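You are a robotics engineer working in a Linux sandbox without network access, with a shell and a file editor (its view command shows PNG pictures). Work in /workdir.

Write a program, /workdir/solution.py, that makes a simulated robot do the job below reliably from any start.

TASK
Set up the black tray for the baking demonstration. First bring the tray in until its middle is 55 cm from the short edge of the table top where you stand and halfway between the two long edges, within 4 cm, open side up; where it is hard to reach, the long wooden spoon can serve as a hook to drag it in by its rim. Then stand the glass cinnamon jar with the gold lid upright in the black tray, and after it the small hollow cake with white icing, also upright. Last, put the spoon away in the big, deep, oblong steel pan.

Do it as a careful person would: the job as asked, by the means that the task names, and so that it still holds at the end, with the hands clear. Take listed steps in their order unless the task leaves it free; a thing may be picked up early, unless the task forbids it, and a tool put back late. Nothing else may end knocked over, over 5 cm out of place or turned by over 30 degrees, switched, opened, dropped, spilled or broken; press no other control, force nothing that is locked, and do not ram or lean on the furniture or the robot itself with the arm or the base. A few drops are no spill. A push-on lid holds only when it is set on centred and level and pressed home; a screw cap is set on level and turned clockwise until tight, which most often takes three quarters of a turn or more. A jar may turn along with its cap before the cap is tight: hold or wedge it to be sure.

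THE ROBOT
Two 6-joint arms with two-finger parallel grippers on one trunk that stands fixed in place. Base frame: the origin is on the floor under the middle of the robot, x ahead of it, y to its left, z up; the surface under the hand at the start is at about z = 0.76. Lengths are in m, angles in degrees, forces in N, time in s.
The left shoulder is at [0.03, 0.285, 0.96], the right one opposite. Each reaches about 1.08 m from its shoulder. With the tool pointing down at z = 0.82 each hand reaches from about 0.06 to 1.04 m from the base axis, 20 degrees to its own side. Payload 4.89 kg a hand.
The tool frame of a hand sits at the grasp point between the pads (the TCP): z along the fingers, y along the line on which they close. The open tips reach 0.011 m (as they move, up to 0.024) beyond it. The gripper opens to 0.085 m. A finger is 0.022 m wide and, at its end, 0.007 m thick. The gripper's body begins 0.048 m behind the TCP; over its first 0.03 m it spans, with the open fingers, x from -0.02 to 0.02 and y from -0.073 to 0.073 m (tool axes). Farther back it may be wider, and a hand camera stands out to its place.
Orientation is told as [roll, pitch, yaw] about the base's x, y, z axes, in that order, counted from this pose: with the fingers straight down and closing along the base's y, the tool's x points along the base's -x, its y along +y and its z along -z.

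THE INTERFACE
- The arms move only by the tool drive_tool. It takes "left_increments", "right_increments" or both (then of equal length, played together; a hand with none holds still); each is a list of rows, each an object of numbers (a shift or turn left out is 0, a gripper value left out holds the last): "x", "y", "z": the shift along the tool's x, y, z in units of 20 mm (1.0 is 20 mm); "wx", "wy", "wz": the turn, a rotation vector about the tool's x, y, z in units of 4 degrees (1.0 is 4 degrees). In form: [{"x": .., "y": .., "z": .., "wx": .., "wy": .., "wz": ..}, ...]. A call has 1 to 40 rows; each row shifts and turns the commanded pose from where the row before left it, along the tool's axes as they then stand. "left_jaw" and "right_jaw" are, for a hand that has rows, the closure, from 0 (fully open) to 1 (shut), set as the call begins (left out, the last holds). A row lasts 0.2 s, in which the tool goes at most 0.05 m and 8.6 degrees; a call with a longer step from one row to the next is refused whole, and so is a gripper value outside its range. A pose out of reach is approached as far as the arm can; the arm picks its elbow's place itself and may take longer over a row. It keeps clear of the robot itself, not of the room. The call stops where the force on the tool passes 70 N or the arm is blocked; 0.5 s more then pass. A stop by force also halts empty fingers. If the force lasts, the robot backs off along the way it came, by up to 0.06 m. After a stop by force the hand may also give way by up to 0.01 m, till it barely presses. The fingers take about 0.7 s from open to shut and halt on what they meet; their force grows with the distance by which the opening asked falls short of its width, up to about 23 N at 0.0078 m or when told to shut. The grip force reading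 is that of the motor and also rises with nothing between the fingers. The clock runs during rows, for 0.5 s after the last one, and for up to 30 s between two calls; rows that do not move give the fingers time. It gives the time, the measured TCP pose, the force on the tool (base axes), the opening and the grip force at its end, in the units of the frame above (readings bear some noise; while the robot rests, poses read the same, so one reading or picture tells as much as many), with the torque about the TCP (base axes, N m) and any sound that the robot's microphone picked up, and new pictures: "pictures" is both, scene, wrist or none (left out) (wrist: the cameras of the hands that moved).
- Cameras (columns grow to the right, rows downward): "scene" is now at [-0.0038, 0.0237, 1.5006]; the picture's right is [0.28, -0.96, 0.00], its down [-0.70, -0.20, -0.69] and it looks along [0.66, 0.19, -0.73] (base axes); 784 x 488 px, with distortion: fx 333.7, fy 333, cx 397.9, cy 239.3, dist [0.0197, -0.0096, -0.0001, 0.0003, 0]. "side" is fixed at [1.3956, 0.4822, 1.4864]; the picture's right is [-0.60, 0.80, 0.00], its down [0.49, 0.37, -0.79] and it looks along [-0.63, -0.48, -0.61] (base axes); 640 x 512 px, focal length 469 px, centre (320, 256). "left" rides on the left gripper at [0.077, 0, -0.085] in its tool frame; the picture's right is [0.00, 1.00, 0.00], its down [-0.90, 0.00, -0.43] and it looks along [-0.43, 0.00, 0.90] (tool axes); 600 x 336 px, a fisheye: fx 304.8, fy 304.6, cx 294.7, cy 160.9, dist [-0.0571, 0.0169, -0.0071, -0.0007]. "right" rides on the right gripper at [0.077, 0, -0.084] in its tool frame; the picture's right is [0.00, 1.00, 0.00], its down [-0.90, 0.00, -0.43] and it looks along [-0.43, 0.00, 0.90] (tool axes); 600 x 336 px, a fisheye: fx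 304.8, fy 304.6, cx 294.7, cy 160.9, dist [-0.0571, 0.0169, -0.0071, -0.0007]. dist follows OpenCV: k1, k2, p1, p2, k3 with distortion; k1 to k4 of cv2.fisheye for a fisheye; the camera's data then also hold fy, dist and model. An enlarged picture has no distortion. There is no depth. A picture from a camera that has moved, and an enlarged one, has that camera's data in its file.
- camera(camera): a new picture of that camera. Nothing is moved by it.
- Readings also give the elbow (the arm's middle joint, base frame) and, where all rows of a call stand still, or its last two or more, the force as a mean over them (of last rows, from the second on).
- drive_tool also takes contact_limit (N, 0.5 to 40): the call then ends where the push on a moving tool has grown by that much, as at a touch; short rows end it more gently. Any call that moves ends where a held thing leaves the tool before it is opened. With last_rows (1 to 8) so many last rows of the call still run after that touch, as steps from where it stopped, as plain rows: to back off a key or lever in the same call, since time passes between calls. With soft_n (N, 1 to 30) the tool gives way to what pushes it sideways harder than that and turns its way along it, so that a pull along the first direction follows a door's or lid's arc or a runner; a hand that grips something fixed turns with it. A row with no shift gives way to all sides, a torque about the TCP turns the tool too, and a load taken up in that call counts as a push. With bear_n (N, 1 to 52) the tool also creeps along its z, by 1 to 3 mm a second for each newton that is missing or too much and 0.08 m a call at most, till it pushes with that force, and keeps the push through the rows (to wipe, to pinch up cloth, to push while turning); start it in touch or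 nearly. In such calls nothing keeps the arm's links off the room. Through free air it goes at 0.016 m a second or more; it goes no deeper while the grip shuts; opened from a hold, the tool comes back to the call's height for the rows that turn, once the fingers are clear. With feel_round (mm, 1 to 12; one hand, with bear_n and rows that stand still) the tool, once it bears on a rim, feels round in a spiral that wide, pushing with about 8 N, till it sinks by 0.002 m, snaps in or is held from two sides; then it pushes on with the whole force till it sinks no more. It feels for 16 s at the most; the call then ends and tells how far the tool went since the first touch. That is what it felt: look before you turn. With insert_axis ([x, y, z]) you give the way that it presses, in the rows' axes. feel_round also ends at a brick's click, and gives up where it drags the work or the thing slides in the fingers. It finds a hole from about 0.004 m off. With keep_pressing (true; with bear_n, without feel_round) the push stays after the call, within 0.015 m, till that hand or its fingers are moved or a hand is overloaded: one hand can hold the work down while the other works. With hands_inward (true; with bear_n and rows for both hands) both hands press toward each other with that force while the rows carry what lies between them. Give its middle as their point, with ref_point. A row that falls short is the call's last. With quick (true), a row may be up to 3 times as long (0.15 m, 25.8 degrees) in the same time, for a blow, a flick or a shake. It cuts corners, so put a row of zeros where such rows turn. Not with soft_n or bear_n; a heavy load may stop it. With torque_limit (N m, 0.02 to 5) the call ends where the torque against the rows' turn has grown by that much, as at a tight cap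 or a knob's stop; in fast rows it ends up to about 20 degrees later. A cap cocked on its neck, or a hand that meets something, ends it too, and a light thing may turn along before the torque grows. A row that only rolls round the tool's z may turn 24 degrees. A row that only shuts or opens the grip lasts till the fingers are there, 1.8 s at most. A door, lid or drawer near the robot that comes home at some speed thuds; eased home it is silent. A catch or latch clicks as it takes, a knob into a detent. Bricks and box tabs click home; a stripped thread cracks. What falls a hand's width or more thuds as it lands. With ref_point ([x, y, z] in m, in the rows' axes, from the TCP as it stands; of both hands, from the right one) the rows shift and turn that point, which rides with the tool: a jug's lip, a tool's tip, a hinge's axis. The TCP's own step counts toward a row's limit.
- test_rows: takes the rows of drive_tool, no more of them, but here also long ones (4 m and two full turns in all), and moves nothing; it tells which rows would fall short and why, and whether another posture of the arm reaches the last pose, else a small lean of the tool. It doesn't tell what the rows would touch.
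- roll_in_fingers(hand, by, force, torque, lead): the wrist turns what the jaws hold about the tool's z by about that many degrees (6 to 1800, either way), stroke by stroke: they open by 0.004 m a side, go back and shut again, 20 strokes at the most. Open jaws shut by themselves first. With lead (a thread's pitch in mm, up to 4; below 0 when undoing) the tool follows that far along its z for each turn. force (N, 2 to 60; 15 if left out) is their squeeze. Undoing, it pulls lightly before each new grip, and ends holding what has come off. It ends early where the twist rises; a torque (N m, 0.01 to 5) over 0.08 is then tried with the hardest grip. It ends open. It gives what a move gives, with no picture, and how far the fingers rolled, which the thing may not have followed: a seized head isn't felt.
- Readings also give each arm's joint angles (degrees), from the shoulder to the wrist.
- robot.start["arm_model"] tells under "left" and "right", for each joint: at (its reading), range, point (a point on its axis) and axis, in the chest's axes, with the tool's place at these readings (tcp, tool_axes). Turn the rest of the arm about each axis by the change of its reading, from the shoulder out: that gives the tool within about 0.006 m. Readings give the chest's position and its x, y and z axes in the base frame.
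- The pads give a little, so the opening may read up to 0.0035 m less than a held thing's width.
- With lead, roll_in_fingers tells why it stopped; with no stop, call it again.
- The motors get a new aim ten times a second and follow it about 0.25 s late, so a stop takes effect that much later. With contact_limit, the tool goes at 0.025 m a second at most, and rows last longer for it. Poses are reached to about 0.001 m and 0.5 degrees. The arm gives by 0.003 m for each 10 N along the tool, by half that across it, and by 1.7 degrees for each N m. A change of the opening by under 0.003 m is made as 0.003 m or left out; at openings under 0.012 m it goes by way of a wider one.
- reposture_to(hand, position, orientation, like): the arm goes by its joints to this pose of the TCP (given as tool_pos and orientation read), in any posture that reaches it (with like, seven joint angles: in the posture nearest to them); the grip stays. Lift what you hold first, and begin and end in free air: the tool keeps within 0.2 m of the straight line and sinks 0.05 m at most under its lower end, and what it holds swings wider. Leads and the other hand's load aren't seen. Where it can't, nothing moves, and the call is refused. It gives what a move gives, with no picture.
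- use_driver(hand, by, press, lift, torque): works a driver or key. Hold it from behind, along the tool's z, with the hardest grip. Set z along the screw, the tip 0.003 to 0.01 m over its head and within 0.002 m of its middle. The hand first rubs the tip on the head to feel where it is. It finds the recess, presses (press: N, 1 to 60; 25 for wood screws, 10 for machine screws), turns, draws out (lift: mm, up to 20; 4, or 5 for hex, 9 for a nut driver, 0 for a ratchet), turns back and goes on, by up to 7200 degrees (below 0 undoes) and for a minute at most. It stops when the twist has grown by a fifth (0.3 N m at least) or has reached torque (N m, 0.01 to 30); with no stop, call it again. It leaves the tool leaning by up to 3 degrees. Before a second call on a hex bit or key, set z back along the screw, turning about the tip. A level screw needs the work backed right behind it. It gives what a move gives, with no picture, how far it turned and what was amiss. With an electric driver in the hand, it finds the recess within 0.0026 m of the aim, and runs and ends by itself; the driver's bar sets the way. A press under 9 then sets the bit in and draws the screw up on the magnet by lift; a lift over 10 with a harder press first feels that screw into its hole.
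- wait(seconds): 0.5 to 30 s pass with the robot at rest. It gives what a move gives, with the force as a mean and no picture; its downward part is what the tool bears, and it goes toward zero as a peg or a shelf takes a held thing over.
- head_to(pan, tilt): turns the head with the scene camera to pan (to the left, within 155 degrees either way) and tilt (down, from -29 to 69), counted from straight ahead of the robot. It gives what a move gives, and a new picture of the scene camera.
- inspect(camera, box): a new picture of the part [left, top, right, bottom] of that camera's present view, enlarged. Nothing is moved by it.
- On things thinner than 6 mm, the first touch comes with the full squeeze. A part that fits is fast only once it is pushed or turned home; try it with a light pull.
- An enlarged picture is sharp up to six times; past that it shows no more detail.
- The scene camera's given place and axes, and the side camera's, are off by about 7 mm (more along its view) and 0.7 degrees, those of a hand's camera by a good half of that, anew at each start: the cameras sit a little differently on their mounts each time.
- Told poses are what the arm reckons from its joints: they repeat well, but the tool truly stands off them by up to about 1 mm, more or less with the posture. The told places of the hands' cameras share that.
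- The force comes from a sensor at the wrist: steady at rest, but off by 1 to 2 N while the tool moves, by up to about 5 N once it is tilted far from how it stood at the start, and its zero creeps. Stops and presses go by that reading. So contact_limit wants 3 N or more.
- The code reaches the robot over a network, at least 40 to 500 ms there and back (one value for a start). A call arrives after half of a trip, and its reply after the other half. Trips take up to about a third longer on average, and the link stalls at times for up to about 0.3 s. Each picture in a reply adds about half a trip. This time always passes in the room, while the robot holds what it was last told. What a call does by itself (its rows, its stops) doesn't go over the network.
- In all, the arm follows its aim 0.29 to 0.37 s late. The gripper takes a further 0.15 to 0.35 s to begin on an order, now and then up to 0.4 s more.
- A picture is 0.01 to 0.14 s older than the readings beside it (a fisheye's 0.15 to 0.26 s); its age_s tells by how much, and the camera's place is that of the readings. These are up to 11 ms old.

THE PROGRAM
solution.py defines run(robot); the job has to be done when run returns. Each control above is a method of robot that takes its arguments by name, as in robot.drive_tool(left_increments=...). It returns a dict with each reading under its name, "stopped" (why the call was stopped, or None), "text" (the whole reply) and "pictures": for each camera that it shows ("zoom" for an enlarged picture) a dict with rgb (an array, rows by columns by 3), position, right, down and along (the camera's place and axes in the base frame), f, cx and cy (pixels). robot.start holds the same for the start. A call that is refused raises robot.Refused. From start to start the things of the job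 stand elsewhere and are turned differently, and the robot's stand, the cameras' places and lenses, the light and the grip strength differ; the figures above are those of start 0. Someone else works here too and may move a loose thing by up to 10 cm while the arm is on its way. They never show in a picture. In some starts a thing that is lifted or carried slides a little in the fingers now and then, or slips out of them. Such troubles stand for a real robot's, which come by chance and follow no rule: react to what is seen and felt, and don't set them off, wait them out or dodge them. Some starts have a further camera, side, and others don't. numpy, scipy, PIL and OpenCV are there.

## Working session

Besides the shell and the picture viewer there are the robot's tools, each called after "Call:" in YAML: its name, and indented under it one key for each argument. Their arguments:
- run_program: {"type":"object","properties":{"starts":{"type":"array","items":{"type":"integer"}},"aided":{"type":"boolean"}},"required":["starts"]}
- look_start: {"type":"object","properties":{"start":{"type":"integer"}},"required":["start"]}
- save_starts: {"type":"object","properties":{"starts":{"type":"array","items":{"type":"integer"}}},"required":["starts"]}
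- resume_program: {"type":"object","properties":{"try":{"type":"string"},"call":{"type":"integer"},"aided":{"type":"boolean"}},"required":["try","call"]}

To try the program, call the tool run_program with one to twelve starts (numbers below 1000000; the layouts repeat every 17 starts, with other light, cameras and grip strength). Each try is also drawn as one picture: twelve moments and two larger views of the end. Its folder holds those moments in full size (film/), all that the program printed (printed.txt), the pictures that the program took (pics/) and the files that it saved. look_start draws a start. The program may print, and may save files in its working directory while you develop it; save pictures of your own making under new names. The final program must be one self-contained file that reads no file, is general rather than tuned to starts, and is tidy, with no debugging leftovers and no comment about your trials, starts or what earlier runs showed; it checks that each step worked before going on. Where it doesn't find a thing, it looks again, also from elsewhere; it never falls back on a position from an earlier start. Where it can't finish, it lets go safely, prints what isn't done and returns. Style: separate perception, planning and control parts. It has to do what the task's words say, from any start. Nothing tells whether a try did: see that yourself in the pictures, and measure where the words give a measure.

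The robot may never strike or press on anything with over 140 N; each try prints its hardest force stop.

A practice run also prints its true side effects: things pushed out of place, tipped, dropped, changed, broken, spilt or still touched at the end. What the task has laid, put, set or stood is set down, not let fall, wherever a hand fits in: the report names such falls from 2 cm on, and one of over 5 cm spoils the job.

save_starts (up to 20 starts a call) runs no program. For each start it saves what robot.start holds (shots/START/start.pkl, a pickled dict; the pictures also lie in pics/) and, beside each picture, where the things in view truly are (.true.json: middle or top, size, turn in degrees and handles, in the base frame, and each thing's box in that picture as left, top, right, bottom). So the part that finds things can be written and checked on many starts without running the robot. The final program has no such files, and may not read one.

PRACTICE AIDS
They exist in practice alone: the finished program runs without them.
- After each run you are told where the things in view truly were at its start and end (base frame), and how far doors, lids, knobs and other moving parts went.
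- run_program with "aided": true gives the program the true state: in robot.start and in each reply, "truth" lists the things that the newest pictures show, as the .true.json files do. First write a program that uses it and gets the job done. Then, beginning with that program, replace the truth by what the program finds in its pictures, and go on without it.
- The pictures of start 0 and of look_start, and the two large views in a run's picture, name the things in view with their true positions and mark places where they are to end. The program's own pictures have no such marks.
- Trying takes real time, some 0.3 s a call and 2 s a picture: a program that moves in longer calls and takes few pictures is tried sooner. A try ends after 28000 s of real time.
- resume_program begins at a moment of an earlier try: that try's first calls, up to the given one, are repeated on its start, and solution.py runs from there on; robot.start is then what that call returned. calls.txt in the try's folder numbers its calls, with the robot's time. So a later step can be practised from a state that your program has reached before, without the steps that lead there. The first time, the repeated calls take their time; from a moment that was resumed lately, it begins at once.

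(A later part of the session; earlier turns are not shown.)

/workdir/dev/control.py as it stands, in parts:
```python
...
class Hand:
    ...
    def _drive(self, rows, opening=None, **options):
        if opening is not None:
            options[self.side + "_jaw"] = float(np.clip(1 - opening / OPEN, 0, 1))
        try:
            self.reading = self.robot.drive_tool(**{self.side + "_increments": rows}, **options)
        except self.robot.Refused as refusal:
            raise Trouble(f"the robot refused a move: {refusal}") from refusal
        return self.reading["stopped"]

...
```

Call:
run_program:
  starts: [52,63,60,71,72,73,74,75,76,77,78,79]
  aided: true

```text
start 52: the program ran to its end; ended at 368 s after 149 calls; force stops 0; side effects: none; picture: runs/018_start52/film.png
truly, at the start (base frame, m): black tray middle [1.029, 0.128, 0.791], turned -4.0 degrees; skirted table top top [1.145, 0.1, 0.76], turned 180.0 degrees; sealed cinnamon jar middle [0.658, -0.14, 0.807], turned -50.0 degrees; mini iced cake middle [1.065, -0.177, 0.802], turned -143.0 degrees; wooden spoon middle [0.578, 0.25, 0.768], turned -90.0 degrees; deep steel pan middle [0.4, -0.03, 0.814], turned -90.0 degrees; lidded tub lid middle [0.485, 0.35, 0.824], turned -175.0 degrees; lidded tub middle [0.485, 0.35, 0.793], turned -175.0 degrees; steel tray middle [0.4, -0.03, 0.78], turned -90.0 degrees
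truly, at the end (base frame, m): black tray middle [0.793, 0.101, 0.791], turned -4.0 degrees; skirted table top top [1.145, 0.1, 0.76], turned 180.0 degrees; sealed cinnamon jar middle [0.732, 0.105, 0.813], turned -44.0 degrees; mini iced cake middle [0.85, 0.063, 0.808], turned -110.0 degrees; wooden spoon middle [0.399, -0.03, 0.776], turned -125.0 degrees; deep steel pan middle [0.4, -0.03, 0.814], turned -90.0 degrees; lidded tub lid middle [0.485, 0.35, 0.824], turned -175.0 degrees; lidded tub middle [0.485, 0.35, 0.793], turned -175.0 degrees
Trouble: the cake slipped as it was lifted. Looking again.
The tray is in, jar and cake stand in it, and the spoon lies in the pan.

start 63: the program ran to its end; ended at 412 s after 177 calls; force stops 0; side effects: none; picture: runs/018_start63/film.png
truly, at the start (base frame, m): black tray middle [0.964, -0.058, 0.791], turned 96.0 degrees; skirted table top top [1.195, -0.05, 0.76], turned 180.0 degrees; sealed cinnamon jar middle [0.693, -0.3, 0.807], turned 163.0 degrees; mini iced cake middle [1.099, -0.351, 0.802], turned -20.0 degrees; wooden spoon middle [0.628, 0.1, 0.768], turned -90.0 degrees; deep steel pan middle [0.45, -0.18, 0.814], turned -90.0 degrees; lidded tub lid middle [0.535, 0.2, 0.824], turned -175.0 degrees; lidded tub middle [0.535, 0.2, 0.793], turned -175.0 degrees
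truly, at the end (base frame, m): black tray middle [0.844, -0.052, 0.791], turned 96.0 degrees; skirted table top top [1.195, -0.05, 0.76], turned 180.0 degrees; sealed cinnamon jar middle [0.849, -0.113, 0.813], turned 143.0 degrees; mini iced cake middle [0.833, 0.03, 0.808], turned 37.0 degrees; wooden spoon middle [0.451, -0.178, 0.776], turned -126.0 degrees; deep steel pan middle [0.45, -0.18, 0.814], turned -90.0 degrees; lidded tub lid middle [0.535, 0.2, 0.824], turned -175.0 degrees
The tray is in, jar and cake stand in it, and the spoon lies in the pan.

start 60: the program ran to its end; ended at 328 s after 125 calls; force stops 0; side effects: none; picture: runs/018_start60/film.png
truly, at the start (base frame, m): black tray middle [0.877, 0.078, 0.791], turned -20.0 degrees; skirted table top top [1.145, 0.1, 0.76], turned 180.0 degrees; sealed cinnamon jar middle [0.705, -0.192, 0.808], turned -32.0 degrees; mini iced cake middle [1.012, -0.146, 0.804], turned 69.0 degrees; wooden spoon middle [0.578, 0.25, 0.768], turned -90.0 degrees; deep steel pan middle [0.4, -0.03, 0.814], turned -90.0 degrees; lidded tub lid middle [0.485, 0.35, 0.824], turned -175.0 degrees; lidded tub middle [0.485, 0.35, 0.793], turned -175.0 degrees; steel tray middle [0.4, -0.03, 0.78], turned -90.0 degrees
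truly, at the end (base frame, m): black tray middle [0.792, 0.101, 0.791], turned -20.0 degrees; skirted table top top [1.145, 0.1, 0.76], turned 180.0 degrees; sealed cinnamon jar middle [0.851, 0.083, 0.813], turned -5.0 degrees; mini iced cake middle [0.732, 0.121, 0.808], turned 48.0 degrees; wooden spoon middle [0.399, -0.03, 0.776], turned -125.0 degrees; deep steel pan middle [0.399, -0.03, 0.814], turned -90.0 degrees; lidded tub lid middle [0.485, 0.35, 0.824], turned -175.0 degrees; lidded tub middle [0.485, 0.35, 0.793], turned -175.0 degrees
The tray is in, jar and cake stand in it, and the spoon lies in the pan.

start 71: the program ran to its end; ended at 430 s after 177 calls; force stops 0; side effects: mini c tipped; mini c was dropped, not set down; mini iced cake was let fall 13 cm into its place; picture: runs/018_start71/film.png
truly, at the start (base frame, m): black tray middle [0.958, 0.094, 0.791], turned 159.0 degrees; skirted table top top [1.145, 0.1, 0.76], turned -180.0 degrees; sealed cinnamon jar middle [0.653, -0.152, 0.807], turned 45.0 degrees; mini iced cake middle [1.109, -0.181, 0.802], turned -69.0 degrees; wooden spoon middle [0.578, 0.25, 0.768], turned -90.0 degrees; deep steel pan middle [0.4, -0.03, 0.814], turned -90.0 degrees; lidded tub lid middle [0.485, 0.35, 0.824], turned -175.0 degrees; lidded tub middle [0.485, 0.35, 0.793], turned -175.0 degrees; steel tray middle [0.4, -0.03, 0.78], turned -90.0 degrees
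truly, at the end (base frame, m): black tray middle [0.789, 0.099, 0.791], turned 164.0 degrees; skirted table top top [1.145, 0.1, 0.76], turned -180.0 degrees; sealed cinnamon jar middle [0.803, 0.019, 0.813], turned 87.0 degrees; mini iced cake middle [0.869, 0.072, 0.794], turned -127.0 degrees; wooden spoon middle [0.578, 0.25, 0.768], turned -90.0 degrees; deep steel pan middle [0.4, -0.03, 0.814], turned -90.0 degrees; lidded tub lid middle [0.485, 0.35, 0.824], turned -175.0 degrees; lidded tub middle [0.485, 0.35, 0.793], turned -175.0 degrees
Trouble: something is in the way of the jar. Looking again.
Trouble: the cake wasn't found. Looking again.
Giving up: the cake wasn't found. Not done: put the cake in the tray; put the spoon in the pan.

start 72: the program ran to its end; ended at 353 s after 150 calls; force stops 0; side effects: none; picture: runs/018_start72/film.png
truly, at the start (base frame, m): black tray middle [0.981, 0.142, 0.791], turned 178.0 degrees; skirted table top top [1.195, 0.1, 0.76], turned -180.0 degrees; sealed cinnamon jar middle [0.77, -0.117, 0.809], turned -160.0 degrees; mini iced cake middle [0.871, -0.195, 0.803], turned 150.0 degrees; wooden spoon middle [0.628, 0.25, 0.768], turned -90.0 degrees; deep steel pan middle [0.45, -0.03, 0.814], turned -90.0 degrees; lidded tub lid middle [0.535, 0.35, 0.824], turned -175.0 degrees; lidded tub middle [0.535, 0.35, 0.793], turned -175.0 degrees; steel tray middle [0.45, -0.03, 0.78], turned -90.0 degrees
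truly, at the end (base frame, m): black tray middle [0.844, 0.099, 0.791], turned 178.0 degrees; skirted table top top [1.195, 0.1, 0.76], turned -180.0 degrees; sealed cinnamon jar middle [0.78, 0.098, 0.813], turned -129.0 degrees; mini iced cake middle [0.9, 0.058, 0.808], turned -149.0 degrees; wooden spoon middle [0.45, -0.029, 0.776], turned -125.0 degrees; deep steel pan middle [0.45, -0.03, 0.814], turned -90.0 degrees; lidded tub lid middle [0.535, 0.35, 0.824], turned -175.0 degrees; lidded tub middle [0.535, 0.35, 0.793], turned -175.0 degrees
Trouble: the spoon slipped as it was lifted. Looking again.
The tray is in, jar and cake stand in it, and the spoon lies in the pan.

start 73: the program ran to its end; ended at 373 s after 164 calls; force stops 0; side effects: none; picture: runs/018_start73/film.png
truly, at the start (base frame, m): black tray middle [0.996, -0.38, 0.791], turned -26.0 degrees; skirted table top top [1.092, -0.527, 0.76], turned 135.0 degrees; sealed cinnamon jar middle [0.542, -0.367, 0.807], turned -116.0 degrees; mini iced cake middle [0.924, -0.746, 0.802], turned -91.0 degrees; wooden spoon middle [0.797, -0.02, 0.768], turned -135.0 degrees; deep steel pan middle [0.474, -0.092, 0.814], turned -135.0 degrees; steel tray middle [0.474, -0.092, 0.78], turned -135.0 degrees
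truly, at the end (base frame, m): black tray middle [0.855, -0.284, 0.791], turned -41.0 degrees; skirted table top top [1.092, -0.527, 0.76], turned 135.0 degrees; sealed cinnamon jar middle [0.808, -0.244, 0.813], turned -75.0 degrees; mini iced cake middle [0.897, -0.322, 0.808], turned -59.0 degrees; wooden spoon middle [0.474, -0.091, 0.776], turned -170.0 degrees; deep steel pan middle [0.474, -0.092, 0.814], turned -135.0 degrees
Trouble: the spoon slipped as it was lifted. Looking again.
The tray is in, jar and cake stand in it, and the spoon lies in the pan.

start 74: the program ran to its end; ended at 302 s after 123 calls; force stops 0; side effects: none; picture: runs/018_start74/film.png
truly, at the start (base frame, m): black tray middle [0.881, 0.202, 0.791], turned -10.0 degrees; skirted table top top [1.145, 0.1, 0.76], turned -180.0 degrees; sealed cinnamon jar middle [0.587, -0.143, 0.807], turned 135.0 degrees; mini iced cake middle [0.814, -0.193, 0.803], turned 89.0 degrees; wooden spoon middle [0.578, 0.25, 0.768], turned -90.0 degrees; deep steel pan middle [0.4, -0.03, 0.814], turned -90.0 degrees; lidded tub lid middle [0.485, 0.35, 0.824], turned -175.0 degrees; lidded tub middle [0.485, 0.35, 0.793], turned -175.0 degrees; steel tray middle [0.4, -0.03, 0.78], turned -90.0 degrees
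truly, at the end (base frame, m): black tray middle [0.793, 0.102, 0.791], turned -10.0 degrees; skirted table top top [1.145, 0.1, 0.76], turned -180.0 degrees; sealed cinnamon jar middle [0.732, 0.113, 0.813], turned 169.0 degrees; mini iced cake middle [0.849, 0.089, 0.808], turned 124.0 degrees; wooden spoon middle [0.4, -0.029, 0.776], turned -125.0 degrees; deep steel pan middle [0.4, -0.03, 0.814], turned -90.0 degrees; lidded tub lid middle [0.485, 0.35, 0.824], turned -175.0 degrees; lidded tub middle [0.485, 0.35, 0.793], turned -175.0 degrees
The tray is in, jar and cake stand in it, and the spoon lies in the pan.

start 75: the program ran to its end; ended at 357 s after 166 calls; force stops 0; side effects: none; picture: runs/018_start75/film.png
truly, at the start (base frame, m): black tray middle [1.086, 0.218, 0.791], turned 44.0 degrees; skirted table top top [1.145, 0.2, 0.76], turned 180.0 degrees; sealed cinnamon jar middle [0.645, -0.086, 0.807], turned 43.0 degrees; mini iced cake middle [1.023, -0.079, 0.802], turned -40.0 degrees; wooden spoon middle [0.578, 0.35, 0.768], turned -90.0 degrees; deep steel pan middle [0.4, 0.07, 0.814], turned -90.0 degrees; lidded tub lid middle [0.485, 0.45, 0.824], turned -175.0 degrees; lidded tub middle [0.485, 0.45, 0.793], turned -175.0 degrees; steel tray middle [0.4, 0.07, 0.78], turned -90.0 degrees
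truly, at the end (base frame, m): black tray middle [0.79, 0.2, 0.791], turned 44.0 degrees; skirted table top top [1.145, 0.2, 0.76], turned 180.0 degrees; sealed cinnamon jar middle [0.747, 0.157, 0.813], turned 72.0 degrees; mini iced cake middle [0.849, 0.256, 0.808], turned -17.0 degrees; wooden spoon middle [0.399, 0.071, 0.776], turned -126.0 degrees; deep steel pan middle [0.399, 0.07, 0.814], turned -90.0 degrees; lidded tub lid middle [0.485, 0.45, 0.824], turned -175.0 degrees; lidded tub middle [0.485, 0.45, 0.793], turned -175.0 degrees
Trouble: the cake slipped as it was lifted. Looking again.
Trouble: the cake slipped as it was lifted. Looking again.
The tray is in, jar and cake stand in it, and the spoon lies in the pan.

start 76: the program ran to its end; ended at 339 s after 144 calls; force stops 0; side effects: none; picture: runs/018_start76/film.png
truly, at the start (base frame, m): black tray middle [1.013, -0.03, 0.791], turned -109.0 degrees; skirted table top top [1.145, -0.1, 0.76], turned -180.0 degrees; sealed cinnamon jar middle [0.66, -0.344, 0.807], turned -95.0 degrees; mini iced cake middle [1.015, -0.373, 0.802], turned -29.0 degrees; wooden spoon middle [0.578, 0.05, 0.768], turned -90.0 degrees; deep steel pan middle [0.4, -0.23, 0.814], turned -90.0 degrees; lidded tub lid middle [0.485, 0.15, 0.824], turned -175.0 degrees; lidded tub middle [0.485, 0.15, 0.793], turned -175.0 degrees; steel tray middle [0.4, -0.23, 0.78], turned -90.0 degrees
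truly, at the end (base frame, m): black tray middle [0.792, -0.098, 0.791], turned -109.0 degrees; skirted table top top [1.145, -0.1, 0.76], turned -180.0 degrees; sealed cinnamon jar middle [0.771, -0.154, 0.813], turned -54.0 degrees; mini iced cake middle [0.809, -0.04, 0.808], turned -8.0 degrees; wooden spoon middle [0.399, -0.228, 0.776], turned -125.0 degrees; deep steel pan middle [0.4, -0.23, 0.814], turned -90.0 degrees
Trouble: the cake slipped as it was lifted. Looking again.
The tray is in, jar and cake stand in it, and the spoon lies in the pan.

start 77: the program ran to its end; ended at 372 s after 148 calls; force stops 0; side effects: none; picture: runs/018_start77/film.png
truly, at the start (base frame, m): black tray middle [0.877, 0.078, 0.791], turned -20.0 degrees; skirted table top top [1.145, 0.1, 0.76], turned 180.0 degrees; sealed cinnamon jar middle [0.705, -0.192, 0.808], turned -32.0 degrees; mini iced cake middle [1.012, -0.146, 0.804], turned 69.0 degrees; wooden spoon middle [0.578, 0.25, 0.768], turned -90.0 degrees; deep steel pan middle [0.4, -0.03, 0.814], turned -90.0 degrees; lidded tub lid middle [0.485, 0.35, 0.824], turned -175.0 degrees; lidded tub middle [0.485, 0.35, 0.793], turned -175.0 degrees
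truly, at the end (base frame, m): black tray middle [0.794, 0.1, 0.791], turned -21.0 degrees; skirted table top top [1.145, 0.1, 0.76], turned 180.0 degrees; sealed cinnamon jar middle [0.85, 0.081, 0.813], turned 7.0 degrees; mini iced cake middle [0.733, 0.123, 0.808], turned 59.0 degrees; wooden spoon middle [0.4, -0.029, 0.776], turned -125.0 degrees; deep steel pan middle [0.4, -0.03, 0.814], turned -90.0 degrees; lidded tub lid middle [0.485, 0.35, 0.824], turned -175.0 degrees; lidded tub middle [0.485, 0.35, 0.793], turned -175.0 degrees
Trouble: the cake slipped as it was lifted. Looking again.
The tray is in, jar and cake stand in it, and the spoon lies in the pan.

start 78: the program ran to its end; ended at 158 s after 55 calls; force stops 0; side effects: none; picture: runs/018_start78/film.png
truly, at the start (base frame, m): black tray middle [0.996, 0.02, 0.791], turned -169.0 degrees; skirted table top top [1.145, 0.0, 0.76], turned 180.0 degrees; sealed cinnamon jar middle [0.8, -0.237, 0.809], turned 163.0 degrees; mini iced cake middle [1.068, -0.289, 0.802], turned -59.0 degrees; wooden spoon middle [0.578, 0.15, 0.768], turned -90.0 degrees; deep steel pan middle [0.4, -0.13, 0.814], turned -90.0 degrees; lidded tub lid middle [0.485, 0.25, 0.824], turned -175.0 degrees; lidded tub middle [0.485, 0.25, 0.793], turned -175.0 degrees
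truly, at the end (base frame, m): black tray middle [0.996, 0.02, 0.791], turned -169.0 degrees; skirted table top top [1.145, 0.0, 0.76], turned 180.0 degrees; sealed cinnamon jar middle [0.8, -0.237, 0.809], turned 163.0 degrees; mini iced cake middle [1.068, -0.289, 0.802], turned -59.0 degrees; wooden spoon middle [0.578, 0.15, 0.768], turned -90.0 degrees; deep steel pan middle [0.4, -0.13, 0.814], turned -90.0 degrees; lidded tub lid middle [0.485, 0.25, 0.824], turned -175.0 degrees; lidded tub middle [0.485, 0.25, 0.793], turned -175.0 degrees
Giving up: the jar wasn't found. Not done: bring the tray in; put the jar in the tray; put the cake in the tray; put the spoon in the pan.

start 79: the program ran to its end; ended at 313 s after 143 calls; force stops 0; side effects: none; picture: runs/018_start79/film.png
truly, at the start (base frame, m): black tray middle [1.005, 0.149, 0.791], turned -175.0 degrees; skirted table top top [1.145, 0.1, 0.76], turned 180.0 degrees; sealed cinnamon jar middle [0.589, -0.191, 0.807], turned 115.0 degrees; mini iced cake middle [0.898, -0.204, 0.802], turned -101.0 degrees; wooden spoon middle [0.578, 0.25, 0.768], turned -90.0 degrees; deep steel pan middle [0.4, -0.03, 0.814], turned -90.0 degrees; lidded tub lid middle [0.485, 0.35, 0.824], turned -175.0 degrees; lidded tub middle [0.485, 0.35, 0.793], turned -175.0 degrees; steel tray middle [0.4, -0.03, 0.78], turned -90.0 degrees
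truly, at the end (base frame, m): black tray middle [0.791, 0.1, 0.791], turned -175.0 degrees; skirted table top top [1.145, 0.1, 0.76], turned 180.0 degrees; sealed cinnamon jar middle [0.73, 0.094, 0.813], turned 151.0 degrees; mini iced cake middle [0.849, 0.105, 0.808], turned -65.0 degrees; wooden spoon middle [0.399, -0.03, 0.776], turned -125.0 degrees; deep steel pan middle [0.4, -0.03, 0.814], turned -90.0 degrees; lidded tub lid middle [0.485, 0.35, 0.824], turned -175.0 degrees; lidded tub middle [0.485, 0.35, 0.793], turned -175.0 degrees
The tray is in, jar and cake stand in it, and the spoon lies in the pan.
```

```bash
cd /workdir && sed -n '/\[4[0-9]\]/,/\[120\]/p' runs/018_start71/log.txt | cut -c1-210 | sed 's/drive_tool //; s/the commanded.*//' | head -150
```

```text
  [40] {left: 13, contact_limit: 5.0} t=109.6 p=[0.82, 0.1477, 0.8] w=0.0444 g=0.0 F=[-0.7, 0.1, 0.3]
  [41] {left: 1, left_jaw: 1.0} t=111.2 p=[0.82, 0.1478, 0.7999] w=0.004 g=23.0 F=[-1.0, 0.0, 0.1]
      truth black tray [0.958, 0.094, 0.791] -> [0.794, 0.101, 0.792] yaw 159.0 159.0 tilt 0
  [42] {left: 16} t=115.2 p=[0.655, 0.1539, 0.8041] w=0.004 g=23.2 F=[2.4, 0.2, 5.5]
  [43] {left: 1, left_jaw: 0.482} t=117.4 p=[0.6548, 0.1539, 0.8044] w=0.044 g=0.1 F=[0.1, 0.0, 0.1]
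  [44] {left: 5} t=119.3 p=[0.6546, 0.1538, 0.8757] w=0.044 g=0.1 F=[0.0, 0.2, -0.6]
  [45] {left: 8, left_jaw: 0.0} t=121.7 p=[0.7442, 0.0727, 1.0475] w=0.0852 g=0.0 F=[0.3, -1.0, 1.3]
  [46] {left: 1, pictures: wrist} t=122.8 p=[0.7441, 0.0727, 1.0474] w=0.0852 g=0.1 F=[0.5, -0.8, 1.0]
FIND tray #46 reach 0.17 at [0.7911 0.099  0.76  ] yaw -21.7 moved 1 score 0.74 share 0.94 err -2,-1 yaw -1 cpu 0.3
  [47] {left: 8, left_jaw: 0.0} t=125.7 p=[0.6342, -0.1515, 0.9796] w=0.0852 g=0.0 F=[-0.1, -0.1, 0.8]
  [48] {left: 1, pictures: wrist} t=126.7 p=[0.6343, -0.1514, 0.9796] w=0.0852 g=0.1 F=[0.2, 0.0, 0.9]
FIND jar #48 reach 0.17 at [ 0.6527 -0.1525  0.76  ] yaw 0.1 moved 2 score 0.81 share 1.00 err -0,-0 yaw 0 cpu 0.0
  [49] {left: 20, left_jaw: 0.0} t=131.9 p=[0.6523, -0.1521, 0.9272] w=0.0852 g=0.1 F=[-0.1, -0.1, 0.6]
  [50] {left: 1, pictures: wrist} t=133.0 p=[0.6524, -0.1522, 0.9271] w=0.0852 g=0.0 F=[-0.2, -0.5, 0.1]
FIND jar #50 reach 0.0 at [ 0.6513 -0.1508  0.76  ] yaw 0.1 moved 2 score 0.80 share 1.00 err -2,1 yaw 0 cpu 0.0
FIND jar #50 reach 0.12 at [ 0.6512 -0.1508  0.76  ] yaw 0.1 moved 2 score 0.81 share 1.00 err -2,1 yaw 0 cpu 0.0
  [51] {left: 3} t=134.6 p=[0.6516, -0.1508, 0.8822] w=0.0852 g=0.1 F=[-0.1, 0.0, 0.1]
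  [52] {left: 1, pictures: wrist} t=135.6 p=[0.6516, -0.1507, 0.8824] w=0.0852 g=0.0 F=[0.3, 0.0, 0.2]
FIND jar #52 reach 0.0 at [ 0.6514 -0.1506  0.76  ] yaw 0.1 moved 0 score 0.75 share 1.00 err -2,1 yaw 0 cpu 0.0
FIND jar #52 reach 0.12 at [ 0.6513 -0.1507  0.76  ] yaw 0.1 moved 0 score 0.75 share 1.00 err -2,1 yaw 0 cpu 0.0
  [53] {left: 13, contact_limit: 5.0} t=139.2 p=[0.6518, -0.151, 0.8267] w=0.0852 g=0.0 F=[-0.4, 0.0, 0.2]
  [54] {left: 1, left_jaw: 1.0} t=141.5 p=[0.6514, -0.1505, 0.8266] w=0.0632 g=25.7 F=[-0.1, -0.1, 0.2]
  [55] {left: 3} t=142.9 p=[0.6514, -0.1505, 0.8266] w=0.0632 g=26.2 F=[-0.1, -0.1, 0.3]
  [56] {left: 3} t=144.4 p=[0.6514, -0.1505, 0.8266] w=0.0632 g=25.8 F=[-0.1, 0.0, 0.1]
      truth sealed cinnamon jar [0.653, -0.151, 0.808] -> [0.653, -0.151, 0.892] yaw 45.0 45.0 tilt 0
  [57] {left: 9} t=147.0 p=[0.6514, -0.1507, 0.9109] w=0.0632 g=26.0 F=[0.0, -0.1, -2.8]
      truth sealed cinnamon jar [0.653, -0.151, 0.892] -> [0.849, 0.079, 0.85] yaw 45.0 82.0 tilt 1
  [58] {left: 14} t=151.3 p=[0.8465, 0.078, 0.9125] w=0.0532 g=25.2 F=[0.1, 0.2, -2.4]
  [59] {left: 1, pictures: wrist} t=152.3 p=[0.8465, 0.078, 0.9125] w=0.0532 g=24.4 F=[0.0, 0.0, -2.5]
FIND tray #59 reach 0.0 at [0.7933 0.0996 0.76  ] yaw -21.6 moved 2 score 0.75 share 0.40 err 0,-0 yaw -1 cpu 0.3
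FIND tray #59 reach 0.12 at [0.7933 0.0996 0.76  ] yaw -21.6 moved 2 score 0.75 share 0.40 err 0,-0 yaw -1 cpu 0.3
  [60] {left: 2} t=154.3 p=[0.8473, 0.077, 0.9116] w=0.0532 g=24.5 F=[-0.4, 0.2, -2.1]
      truth sealed cinnamon jar [0.85, 0.078, 0.849] -> [0.849, 0.078, 0.813] yaw 82.0 81.0 tilt 1
  [61] {left: 15, contact_limit: 4.0} t=157.1 p=[0.8473, 0.0772, 0.8758] w=0.0532 g=25.3 F=[-0.3, 0.2, -2.1] STOP stopped in row 10 (left hand): the force on the tool changed by as much as was asked;
      truth sealed cinnamon jar [0.849, 0.078, 0.813] -> [0.849, 0.078, 0.849] yaw 81.0 81.0 tilt 0
  [62] {left: 4} t=158.7 p=[0.8476, 0.0772, 0.9118] w=0.0532 g=24.0 F=[-0.6, 0.6, -2.4]
      truth black tray [0.794, 0.1, 0.791] -> [0.7, -0.083, 0.791] yaw 159.0 120.0 tilt 0
      truth sealed cinnamon jar [0.849, 0.078, 0.849] -> [0.654, -0.151, 0.848] yaw 81.0 43.0 tilt 0
  [63] {left: 14} t=162.4 p=[0.6522, -0.1515, 0.9111] w=0.0532 g=25.1 F=[0.9, 1.3, -2.4]
  [64] {left: 2} t=163.8 p=[0.6521, -0.1511, 0.9113] w=0.0532 g=24.8 F=[-0.1, 0.1, -1.9]
      truth sealed cinnamon jar [0.654, -0.151, 0.849] -> [0.655, -0.151, 0.813] yaw 43.0 43.0 tilt 1
  [65] {left: 15, contact_limit: 4.0} t=166.5 p=[0.6525, -0.1511, 0.8755] w=0.0532 g=25.1 F=[-0.3, -0.1, -0.7] STOP stopped in row 10 (left hand): the force on the tool changed by as much as was aske
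  [66] {left: 11, contact_limit: 3.0} t=167.8 p=[0.652, -0.1512, 0.8751] w=0.0532 g=25.3 F=[0.6, 0.0, -0.5] STOP stopped in row 3 (left hand): the force on the tool changed by as much as was asked; t
  [67] {left: 1, left_jaw: 0.0} t=169.2 p=[0.6521, -0.1513, 0.8743] w=0.0848 g=0.0 F=[-0.8, 0.0, 0.0]
  [68] {left: 6} t=171.3 p=[0.6515, -0.151, 0.9747] w=0.0848 g=0.0 F=[-0.5, -0.2, -0.8]
PRINT Trouble: something is in the way of the jar. Looking again.
  [69] {left: 15, left_jaw: 0.0} t=175.1 p=[0.8189, 0.1445, 1.0477] w=0.0848 g=0.1 F=[-0.7, 0.9, -1.0]
  [70] {left: 1, pictures: wrist} t=176.2 p=[0.8189, 0.1447, 1.0477] w=0.0848 g=0.0 F=[-1.0, 0.8, -0.9]
FIND tray #70 reach 0.17 at [ 0.6655 -0.0596  0.76  ] yaw 30.6 moved 202 score 0.22 share 0.58 err -35,22 yaw -89 cpu 0.4
  [71] {left: 15, left_jaw: 0.0} t=180.5 p=[0.4566, 0.4788, 1.1619] w=0.0848 g=0.0 F=[0.1, 0.3, 0.2]
  [72] head_to {pan: 0.0, tilt: 50.0} t=181.7
FIND tray #72 reach (0.55, 0.33) at [ 0.691  -0.0753  0.76  ] yaw -59.7 moved 202 score 0.51 share 1.00 err -10,7 yaw 0 cpu 0.3
  [73] {right: 14, right_jaw: 0.0} t=185.8 p=[0.6977, -0.0798, 1.0511] w=0.0852 g=0.1 F=[0.3, -0.2, -1.6]
  [74] {right: 1, pictures: wrist} t=186.8 p=[0.6977, -0.0798, 1.0512] w=0.0852 g=0.1 F=[0.3, -0.3, -1.6]
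FIND tray #74 reach 0.17 at [ 0.7    -0.0839  0.76  ] yaw -60.2 moved 12 score 0.67 share 0.89 err -1,-2 yaw -0 cpu 0.3
  [75] {right: 14, right_jaw: 0.0} t=191.1 p=[0.4587, -0.4804, 1.1627] w=0.0852 g=0.0 F=[0.7, 0.1, 0.2]
  [76] {left: 20, left_jaw: 0.482} t=195.9 p=[0.7916, -0.0301, 0.8974] w=0.0444 g=0.1 F=[-0.2, -0.4, 0.2]
  [77] {left: 1, pictures: wrist} t=197.0 p=[0.7916, -0.0304, 0.8975] w=0.0444 g=0.1 F=[0.0, 0.1, 0.1]
FIND tray #77 reach 0.0 at [ 0.7007 -0.0887  0.76  ] yaw -60.3 moved 5 score 0.52 share 0.43 err -0,-7 yaw -0 cpu 0.3
FIND tray #77 reach 0.12 at [ 0.6976 -0.0841  0.76  ] yaw -60.1 moved 2 score 0.50 share 0.42 err -3,-2 yaw -0 cpu 0.4
  [78] {left: 3} t=199.2 p=[0.7922, -0.0312, 0.8548] w=0.0444 g=0.1 F=[-0.2, 0.2, 0.1]
  [79] {left: 1, pictures: wrist} t=200.3 p=[0.7922, -0.0312, 0.8549] w=0.0444 g=0.0 F=[0.1, 0.1, 0.1]
FIND tray #79 reach 0.0 at [ 0.7015 -0.0902  0.76  ] yaw -60.4 moved 7 score 0.52 share 0.31 err 1,-8 yaw -0 cpu 0.3
FIND tray #79 reach 0.12 at [ 0.7012 -0.0905  0.76  ] yaw -60.2 moved 7 score 0.49 share 0.31 err 0,-8 yaw -0 cpu 0.3
  [80] {left: 12, contact_limit: 5.0} t=204.3 p=[0.7922, -0.0312, 0.7998] w=0.0444 g=0.0 F=[0.0, -0.4, 0.3]
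  [81] {left: 1, left_jaw: 1.0} t=206.1 p=[0.793, -0.031, 0.8] w=0.004 g=22.7 F=[2.3, 0.0, 0.1]
      truth black tray [0.699, -0.083, 0.791] -> [0.788, 0.1, 0.792] yaw 120.0 164.0 tilt 0
      truth sealed cinnamon jar [0.653, -0.151, 0.812] -> [0.803, 0.019, 0.813] yaw 43.0 87.0 tilt 0
  [82] {left: 22} t=211.5 p=[0.8189, 0.2024, 0.8006] w=0.004 g=23.1 F=[-1.2, -1.0, -2.3]
  [83] {left: 1, left_jaw: 0.482} t=213.1 p=[0.8189, 0.2023, 0.7996] w=0.044 g=0.1 F=[-0.4, -0.4, -0.3]
  [84] {left: 5} t=215.0 p=[0.8184, 0.2025, 0.8749] w=0.044 g=0.1 F=[-0.2, -0.4, -0.7]
  [85] {left: 14, left_jaw: 0.0} t=218.6 p=[0.7755, 0.0476, 1.0456] w=0.0852 g=0.1 F=[1.4, -1.1, 0.8]
  [86] {left: 1, pictures: wrist} t=219.7 p=[0.7757, 0.0475, 1.0455] w=0.0852 g=0.0 F=[1.6, -1.3, 0.7]
FIND tray #86 reach 0.17 at [0.7857 0.0982 0.76  ] yaw -16.1 moved 4 score 0.69 share 0.81 err -2,-2 yaw -0 cpu 0.3
  [87] {left: 4, left_jaw: 0.0} t=221.7 p=[0.7797, -0.0229, 0.9789] w=0.0852 g=0.1 F=[1.2, -0.3, 1.5]
  [88] {left: 1, pictures: wrist} t=222.8 p=[0.7798, -0.0228, 0.9791] w=0.0852 g=0.0 F=[1.2, -0.8, 1.1]
FIND jar #88 reach 0.17 at [0.8031 0.0181 0.764 ] yaw 44.9 moved 1 score 0.78 share 1.00 err 0,-1 yaw -0 cpu 0.0
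  [89] {left: 22, left_jaw: 0.0} t=228.2 p=[0.4608, 0.4796, 1.1628] w=0.0852 g=0.0 F=[0.1, 0.1, 0.5]
  [90] {right: 20, right_jaw: 0.0} t=233.2 p=[1.0559, -0.2325, 0.9589] w=0.0852 g=0.0 F=[-0.4, 0.5, 0.6]
  [91] {right: 1, pictures: wrist} t=234.2 p=[1.0558, -0.2326, 0.9588] w=0.0852 g=0.1 F=[-0.1, 0.7, 0.6]
FIND cake #91 reach 0.17 at [ 1.1086 -0.1807  0.76  ] yaw 0.1 moved 0 score 0.74 share 1.00 err -0,0 yaw 0 cpu 0.0
  [92] {right: 4, right_jaw: 0.0} t=236.1 p=[1.0313, -0.2255, 0.8764] w=0.0852 g=0.1 F=[0.2, 0.7, 1.5]
  [93] {right: 1, pictures: wrist} t=237.1 p=[1.0313, -0.2253, 0.8765] w=0.0852 g=0.1 F=[0.0, 0.8, 1.6]
FIND cake #93 reach 0.0 at [ 1.1082 -0.1806  0.76  ] yaw 0.1 moved 0 score 0.71 share 1.00 err -1,0 yaw 0 cpu 0.0
FIND cake #93 reach 0.12 at [ 1.1081 -0.1806  0.76  ] yaw 0.1 moved 0 score 0.70 share 1.00 err -1,0 yaw 0 cpu 0.0
  [94] {right: 3} t=238.7 p=[1.0625, -0.2065, 0.8489] w=0.0852 g=0.0 F=[-0.5, 0.6, 1.4]
  [95] {right: 1, pictures: wrist} t=239.7 p=[1.0625, -0.2066, 0.8489] w=0.0852 g=0.2 F=[-0.3, 0.6, 1.3]
FIND cake #95 reach 0.0 at [ 1.1083 -0.1808  0.76  ] yaw 0.1 moved 0 score 0.70 share 1.00 err -1,0 yaw 0 cpu 0.0
FIND cake #95 reach 0.12 at [ 1.1082 -0.1808  0.76  ] yaw 0.1 moved 0 score 0.70 share 1.00 err -1,0 yaw 0 cpu 0.0
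  [96] {right: 12, contact_limit: 5.0} t=243.1 p=[1.1019, -0.1859, 0.8163] w=0.0852 g=0.1 F=[-0.7, 0.5, 0.9]
  [97] {right: 1, right_jaw: 0.376} t=244.8 p=[1.1015, -0.1855, 0.8168] w=0.0512 g=3.7 F=[-2.0, 1.0, 3.2]
  [98] {right: 3} t=246.2 p=[1.1013, -0.1854, 0.8166] w=0.0516 g=3.3 F=[-2.0, 1.0, 3.1]
  [99] {right: 3} t=247.6 p=[1.1014, -0.1854, 0.8166] w=0.0516 g=3.2 F=[-1.9, 1.1, 3.0]
      truth mini iced cake [1.109, -0.181, 0.803] -> [1.109, -0.181, 0.927] yaw -68.0 -70.0 tilt 2
  [100] {right: 12} t=250.9 p=[1.1019, -0.1854, 0.9411] w=0.0512 g=3.3 F=[-0.6, 0.7, 0.9]
      truth mini iced cake [1.109, -0.181, 0.927] -> [0.872, 0.069, 0.8] yaw -70.0 -119.0 tilt 80
  [101] {right: 22} t=255.2 p=[0.7977, 0.0829, 0.9406] w=0.0536 g=0.1 F=[-0.1, 1.2, -0.2] STOP stopped in row 18 (right hand): the held thing left the tool; 
      truth mini iced cake [0.872, 0.069, 0.8] -> [0.869, 0.072, 0.794] yaw -119.0 -127.0 tilt 90
  [102] {right: 3} t=256.6 p=[0.7977, 0.0829, 0.9406] w=0.0536 g=0.2 F=[0.0, 1.1, -0.1]
  [103] {right: 3} t=258.1 p=[0.7977, 0.0829, 0.9405] w=0.0536 g=0.1 F=[0.0, 0.8, 0.0]
  [104] {right: 5} t=259.9 p=[0.7335, 0.1423, 0.9412] w=0.0536 g=0.1 F=[-0.1, 1.4, -0.3]
  [105] {right: 3} t=261.3 p=[0.7337, 0.1421, 0.9411] w=0.0536 g=0.0 F=[-0.1, 1.3, -0.2]
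  [106] {right: 3} t=262.8 p=[0.7337, 0.1421, 0.9411] w=0.0536 g=0.0 F=[-0.1, 1.2, -0.3]
  [107] {right: 1, pictures: wrist} t=263.8 p=[0.7337, 0.1421, 0.9411] w=0.0536 g=0.0 F=[-0.1, 1.3, -0.3]
FIND tray #107 reach 0.0 at [0.7885 0.0989 0.76  ] yaw -16.0 moved 3 score 0.73 share 0.22 err -0,-0 yaw 0 cpu 0.3
FIND tray #107 reach 0.12 at [0.7884 0.0995 0.76  ] yaw -16.5 moved 3 score 0.73 share 0.22 err -1,1 yaw -0 cpu 0.3
  [108] {right: 2} t=265.8 p=[0.7336, 0.1411, 0.941] w=0.0536 g=0.0 F=[-0.4, 1.5, -0.3]
  [109] {right: 3} t=267.2 p=[0.7336, 0.1412, 0.9409] w=0.0536 g=0.1 F=[-0.6, 1.4, -0.4]
  [110] {right: 3} t=268.6 p=[0.7336, 0.1412, 0.9409] w=0.0536 g=0.0 F=[-0.7, 1.3, -0.4]
  [111] {right: 23, contact_limit: 4.0} t=274.1 p=[0.7334, 0.1412, 0.8358] w=0.0536 g=0.1 F=[-0.8, 1.1, 0.3]
  [112] {right: 3} t=275.5 p=[0.7334, 0.1412, 0.8356] w=0.0536 g=0.1 F=[-0.9, 1.2, 0.2]
  [113] {right: 3} t=276.9 p=[0.7334, 0.1412, 0.8357] w=0.0536 g=0.0 F=[-0.9, 1.4, 0.2]
  [114] {right: 13, contact_limit: 3.0} t=280.4 p=[0.7335, 0.1414, 0.8176] w=0.0536 g=0.1 F=[-0.5, 1.4, 0.3]
  [115] {right: 3} t=281.8 p=[0.7335, 0.1414, 0.8175] w=0.0536 g=0.1 F=[-0.5, 1.1, 0.5]
  [116] {right: 3} t=283.2 p=[0.7335, 0.1414, 0.8175] w=0.0536 g=0.1 F=[-0.3, 1.3, 0.5]
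  [117] {right: 1, right_jaw: 0.0} t=284.9 p=[0.7334, 0.1413, 0.8175] w=0.0852 g=0.0 F=[-0.4, 1.1, 0.4]
  [118] {right: 6} t=286.9 p=[0.6979, 0.0824, 0.8823] w=0.0852 g=0.0 F=[-0.4, 1.8, -0.2]
  [119] {right: 6, right_jaw: 0.0} t=289.0 p=[0.7586, 0.0519, 1.0467] w=0.0852 g=0.1 F=[-0.3, 0.9, -0.6]
  [120] {right: 1, pictures: wrist} t=290.0 p=[0.7587, 0.0521, 1.0468] w=0.0852 g=0.1 F=[-0.2, 1.1, -0.8]
```

```bash
cd /workdir && grep -E "FIND|MOUNT|PRINT" runs/018_start78/log.txt | cut -c1-170
```

```text
FIND table #3 reach (0.3, 0.5) at [0.2359 0.0046 0.76  ] yaw 0.3 moved 114 score 0.60 share 1.00 goalerr -11,7 yaw 0.3 cpu 1.4
MOUNT [4.3657 1.3983 5.6389] [0.0297 0.2801 0.2428]
MOUNT [0.3435 1.2516 5.2242] [ 0.2396 -0.5502 -0.1569]
FIND tub #20 reach (0.55, 0.33) at [0.4765 0.2488 0.76  ] yaw 5.6 moved 393 score 0.65 share 1.00 err -9,-1 yaw 1 cpu 0.1
FIND tub #23 reach 0.17 at [0.4853 0.2501 0.76  ] yaw 4.7 moved 9 score 0.49 share 1.00 err 0,0 yaw -0 cpu 0.1
FIND pan #23 reach (0.55, 0.33) at [ 0.3919 -0.128   0.76  ] yaw -90.4 moved 416 score 0.46 share 1.00 err -8,2 yaw -0 cpu 0.6
FIND pan #26 reach 0.17 at [ 0.399  -0.1307  0.76  ] yaw -90.0 moved 8 score 0.53 share 0.92 err -1,-1 yaw 0 cpu 0.4
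FIND spoon #26 reach (0.55, 0.33) at [0.5661 0.151  0.76  ] yaw -89.8 moved 263 score 0.41 share 1.00 err -12,1 yaw 0 cpu 1.7
FIND spoon #28 reach 0.17 at [0.5777 0.1503 0.76  ] yaw -89.9 moved 12 score 0.55 share 0.94 err -0,0 yaw 0 cpu 1.0
FIND jar #28 reach (0.55, 0.33) at [0.5042 0.0336 0.76  ] yaw 0.3 moved 283 score 0.33 share 1.00 err -296,271 yaw 0 cpu 0.0
FIND jar #30 reach 0.17 at [0.5636 0.0341 0.76  ] yaw 0.3 moved 59 score 0.18 share 1.00 err -236,271 yaw 0 cpu 0.0
FIND jar #32 reach (0.55, 0.33) at [0.504  0.0364 0.76  ] yaw 0.3 moved 283 score 0.31 share 1.00 err -296,273 yaw 0 cpu 0.0
FIND jar #34 reach 0.17 at [0.5625 0.0432 0.76  ] yaw 0.3 moved 59 score 0.07 share 1.00 err -237,280 yaw 0 cpu 0.0
FIND jar #36 reach 0.17 at [ 0.2634 -0.2546  0.767 ] yaw 0.3 moved 159 score 0.27 share 0.28 err -537,-18 yaw 0 cpu 0.0
FIND jar #38 reach 0.17 at [0.535  0.0769 0.76  ] yaw 0.3 moved 174 score 0.33 share 0.31 err -265,314 yaw 0 cpu 0.0
FIND jar #41 reach 0.17 at [ 0.7988 -0.2365  0.76  ] yaw 0.3 moved 165 score 0.72 share 0.38 err -1,0 yaw 0 cpu 0.0
FIND jar #43 reach 0.17 at [0.6032 0.0749 0.76  ] yaw 0.3 moved 105 score 0.26 share 0.63 err -197,312 yaw 0 cpu 0.0
FIND jar #45 reach 0.17 at [ 0.8923 -0.312   0.76  ] yaw 0.3 moved 163 score 0.28 share 0.37 err 92,-75 yaw 0 cpu 0.0
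FIND jar #48 reach 0.17 at [1.0256 0.2501 0.76  ] yaw 0.3 moved 130 score 0.08 share 0.27 err 226,487 yaw 0 cpu 0.0
FIND jar #51 reach 0.17 at [ 1.1071 -0.3281  0.76  ] yaw 0.3 moved 198 score 0.38 share 0.21 err 307,-91 yaw 0 cpu 0.0
FIND jar #54 reach 0.17 at [1.1333 0.3295 0.76  ] yaw 0.3 moved 172 score 0.18 share 0.27 err 333,566 yaw 0 cpu 0.0
PRINT Giving up: the jar wasn't found. Not done: bring the tray in; put the jar in the tray; put the cake in the tray; put the spoon in the pan.
```

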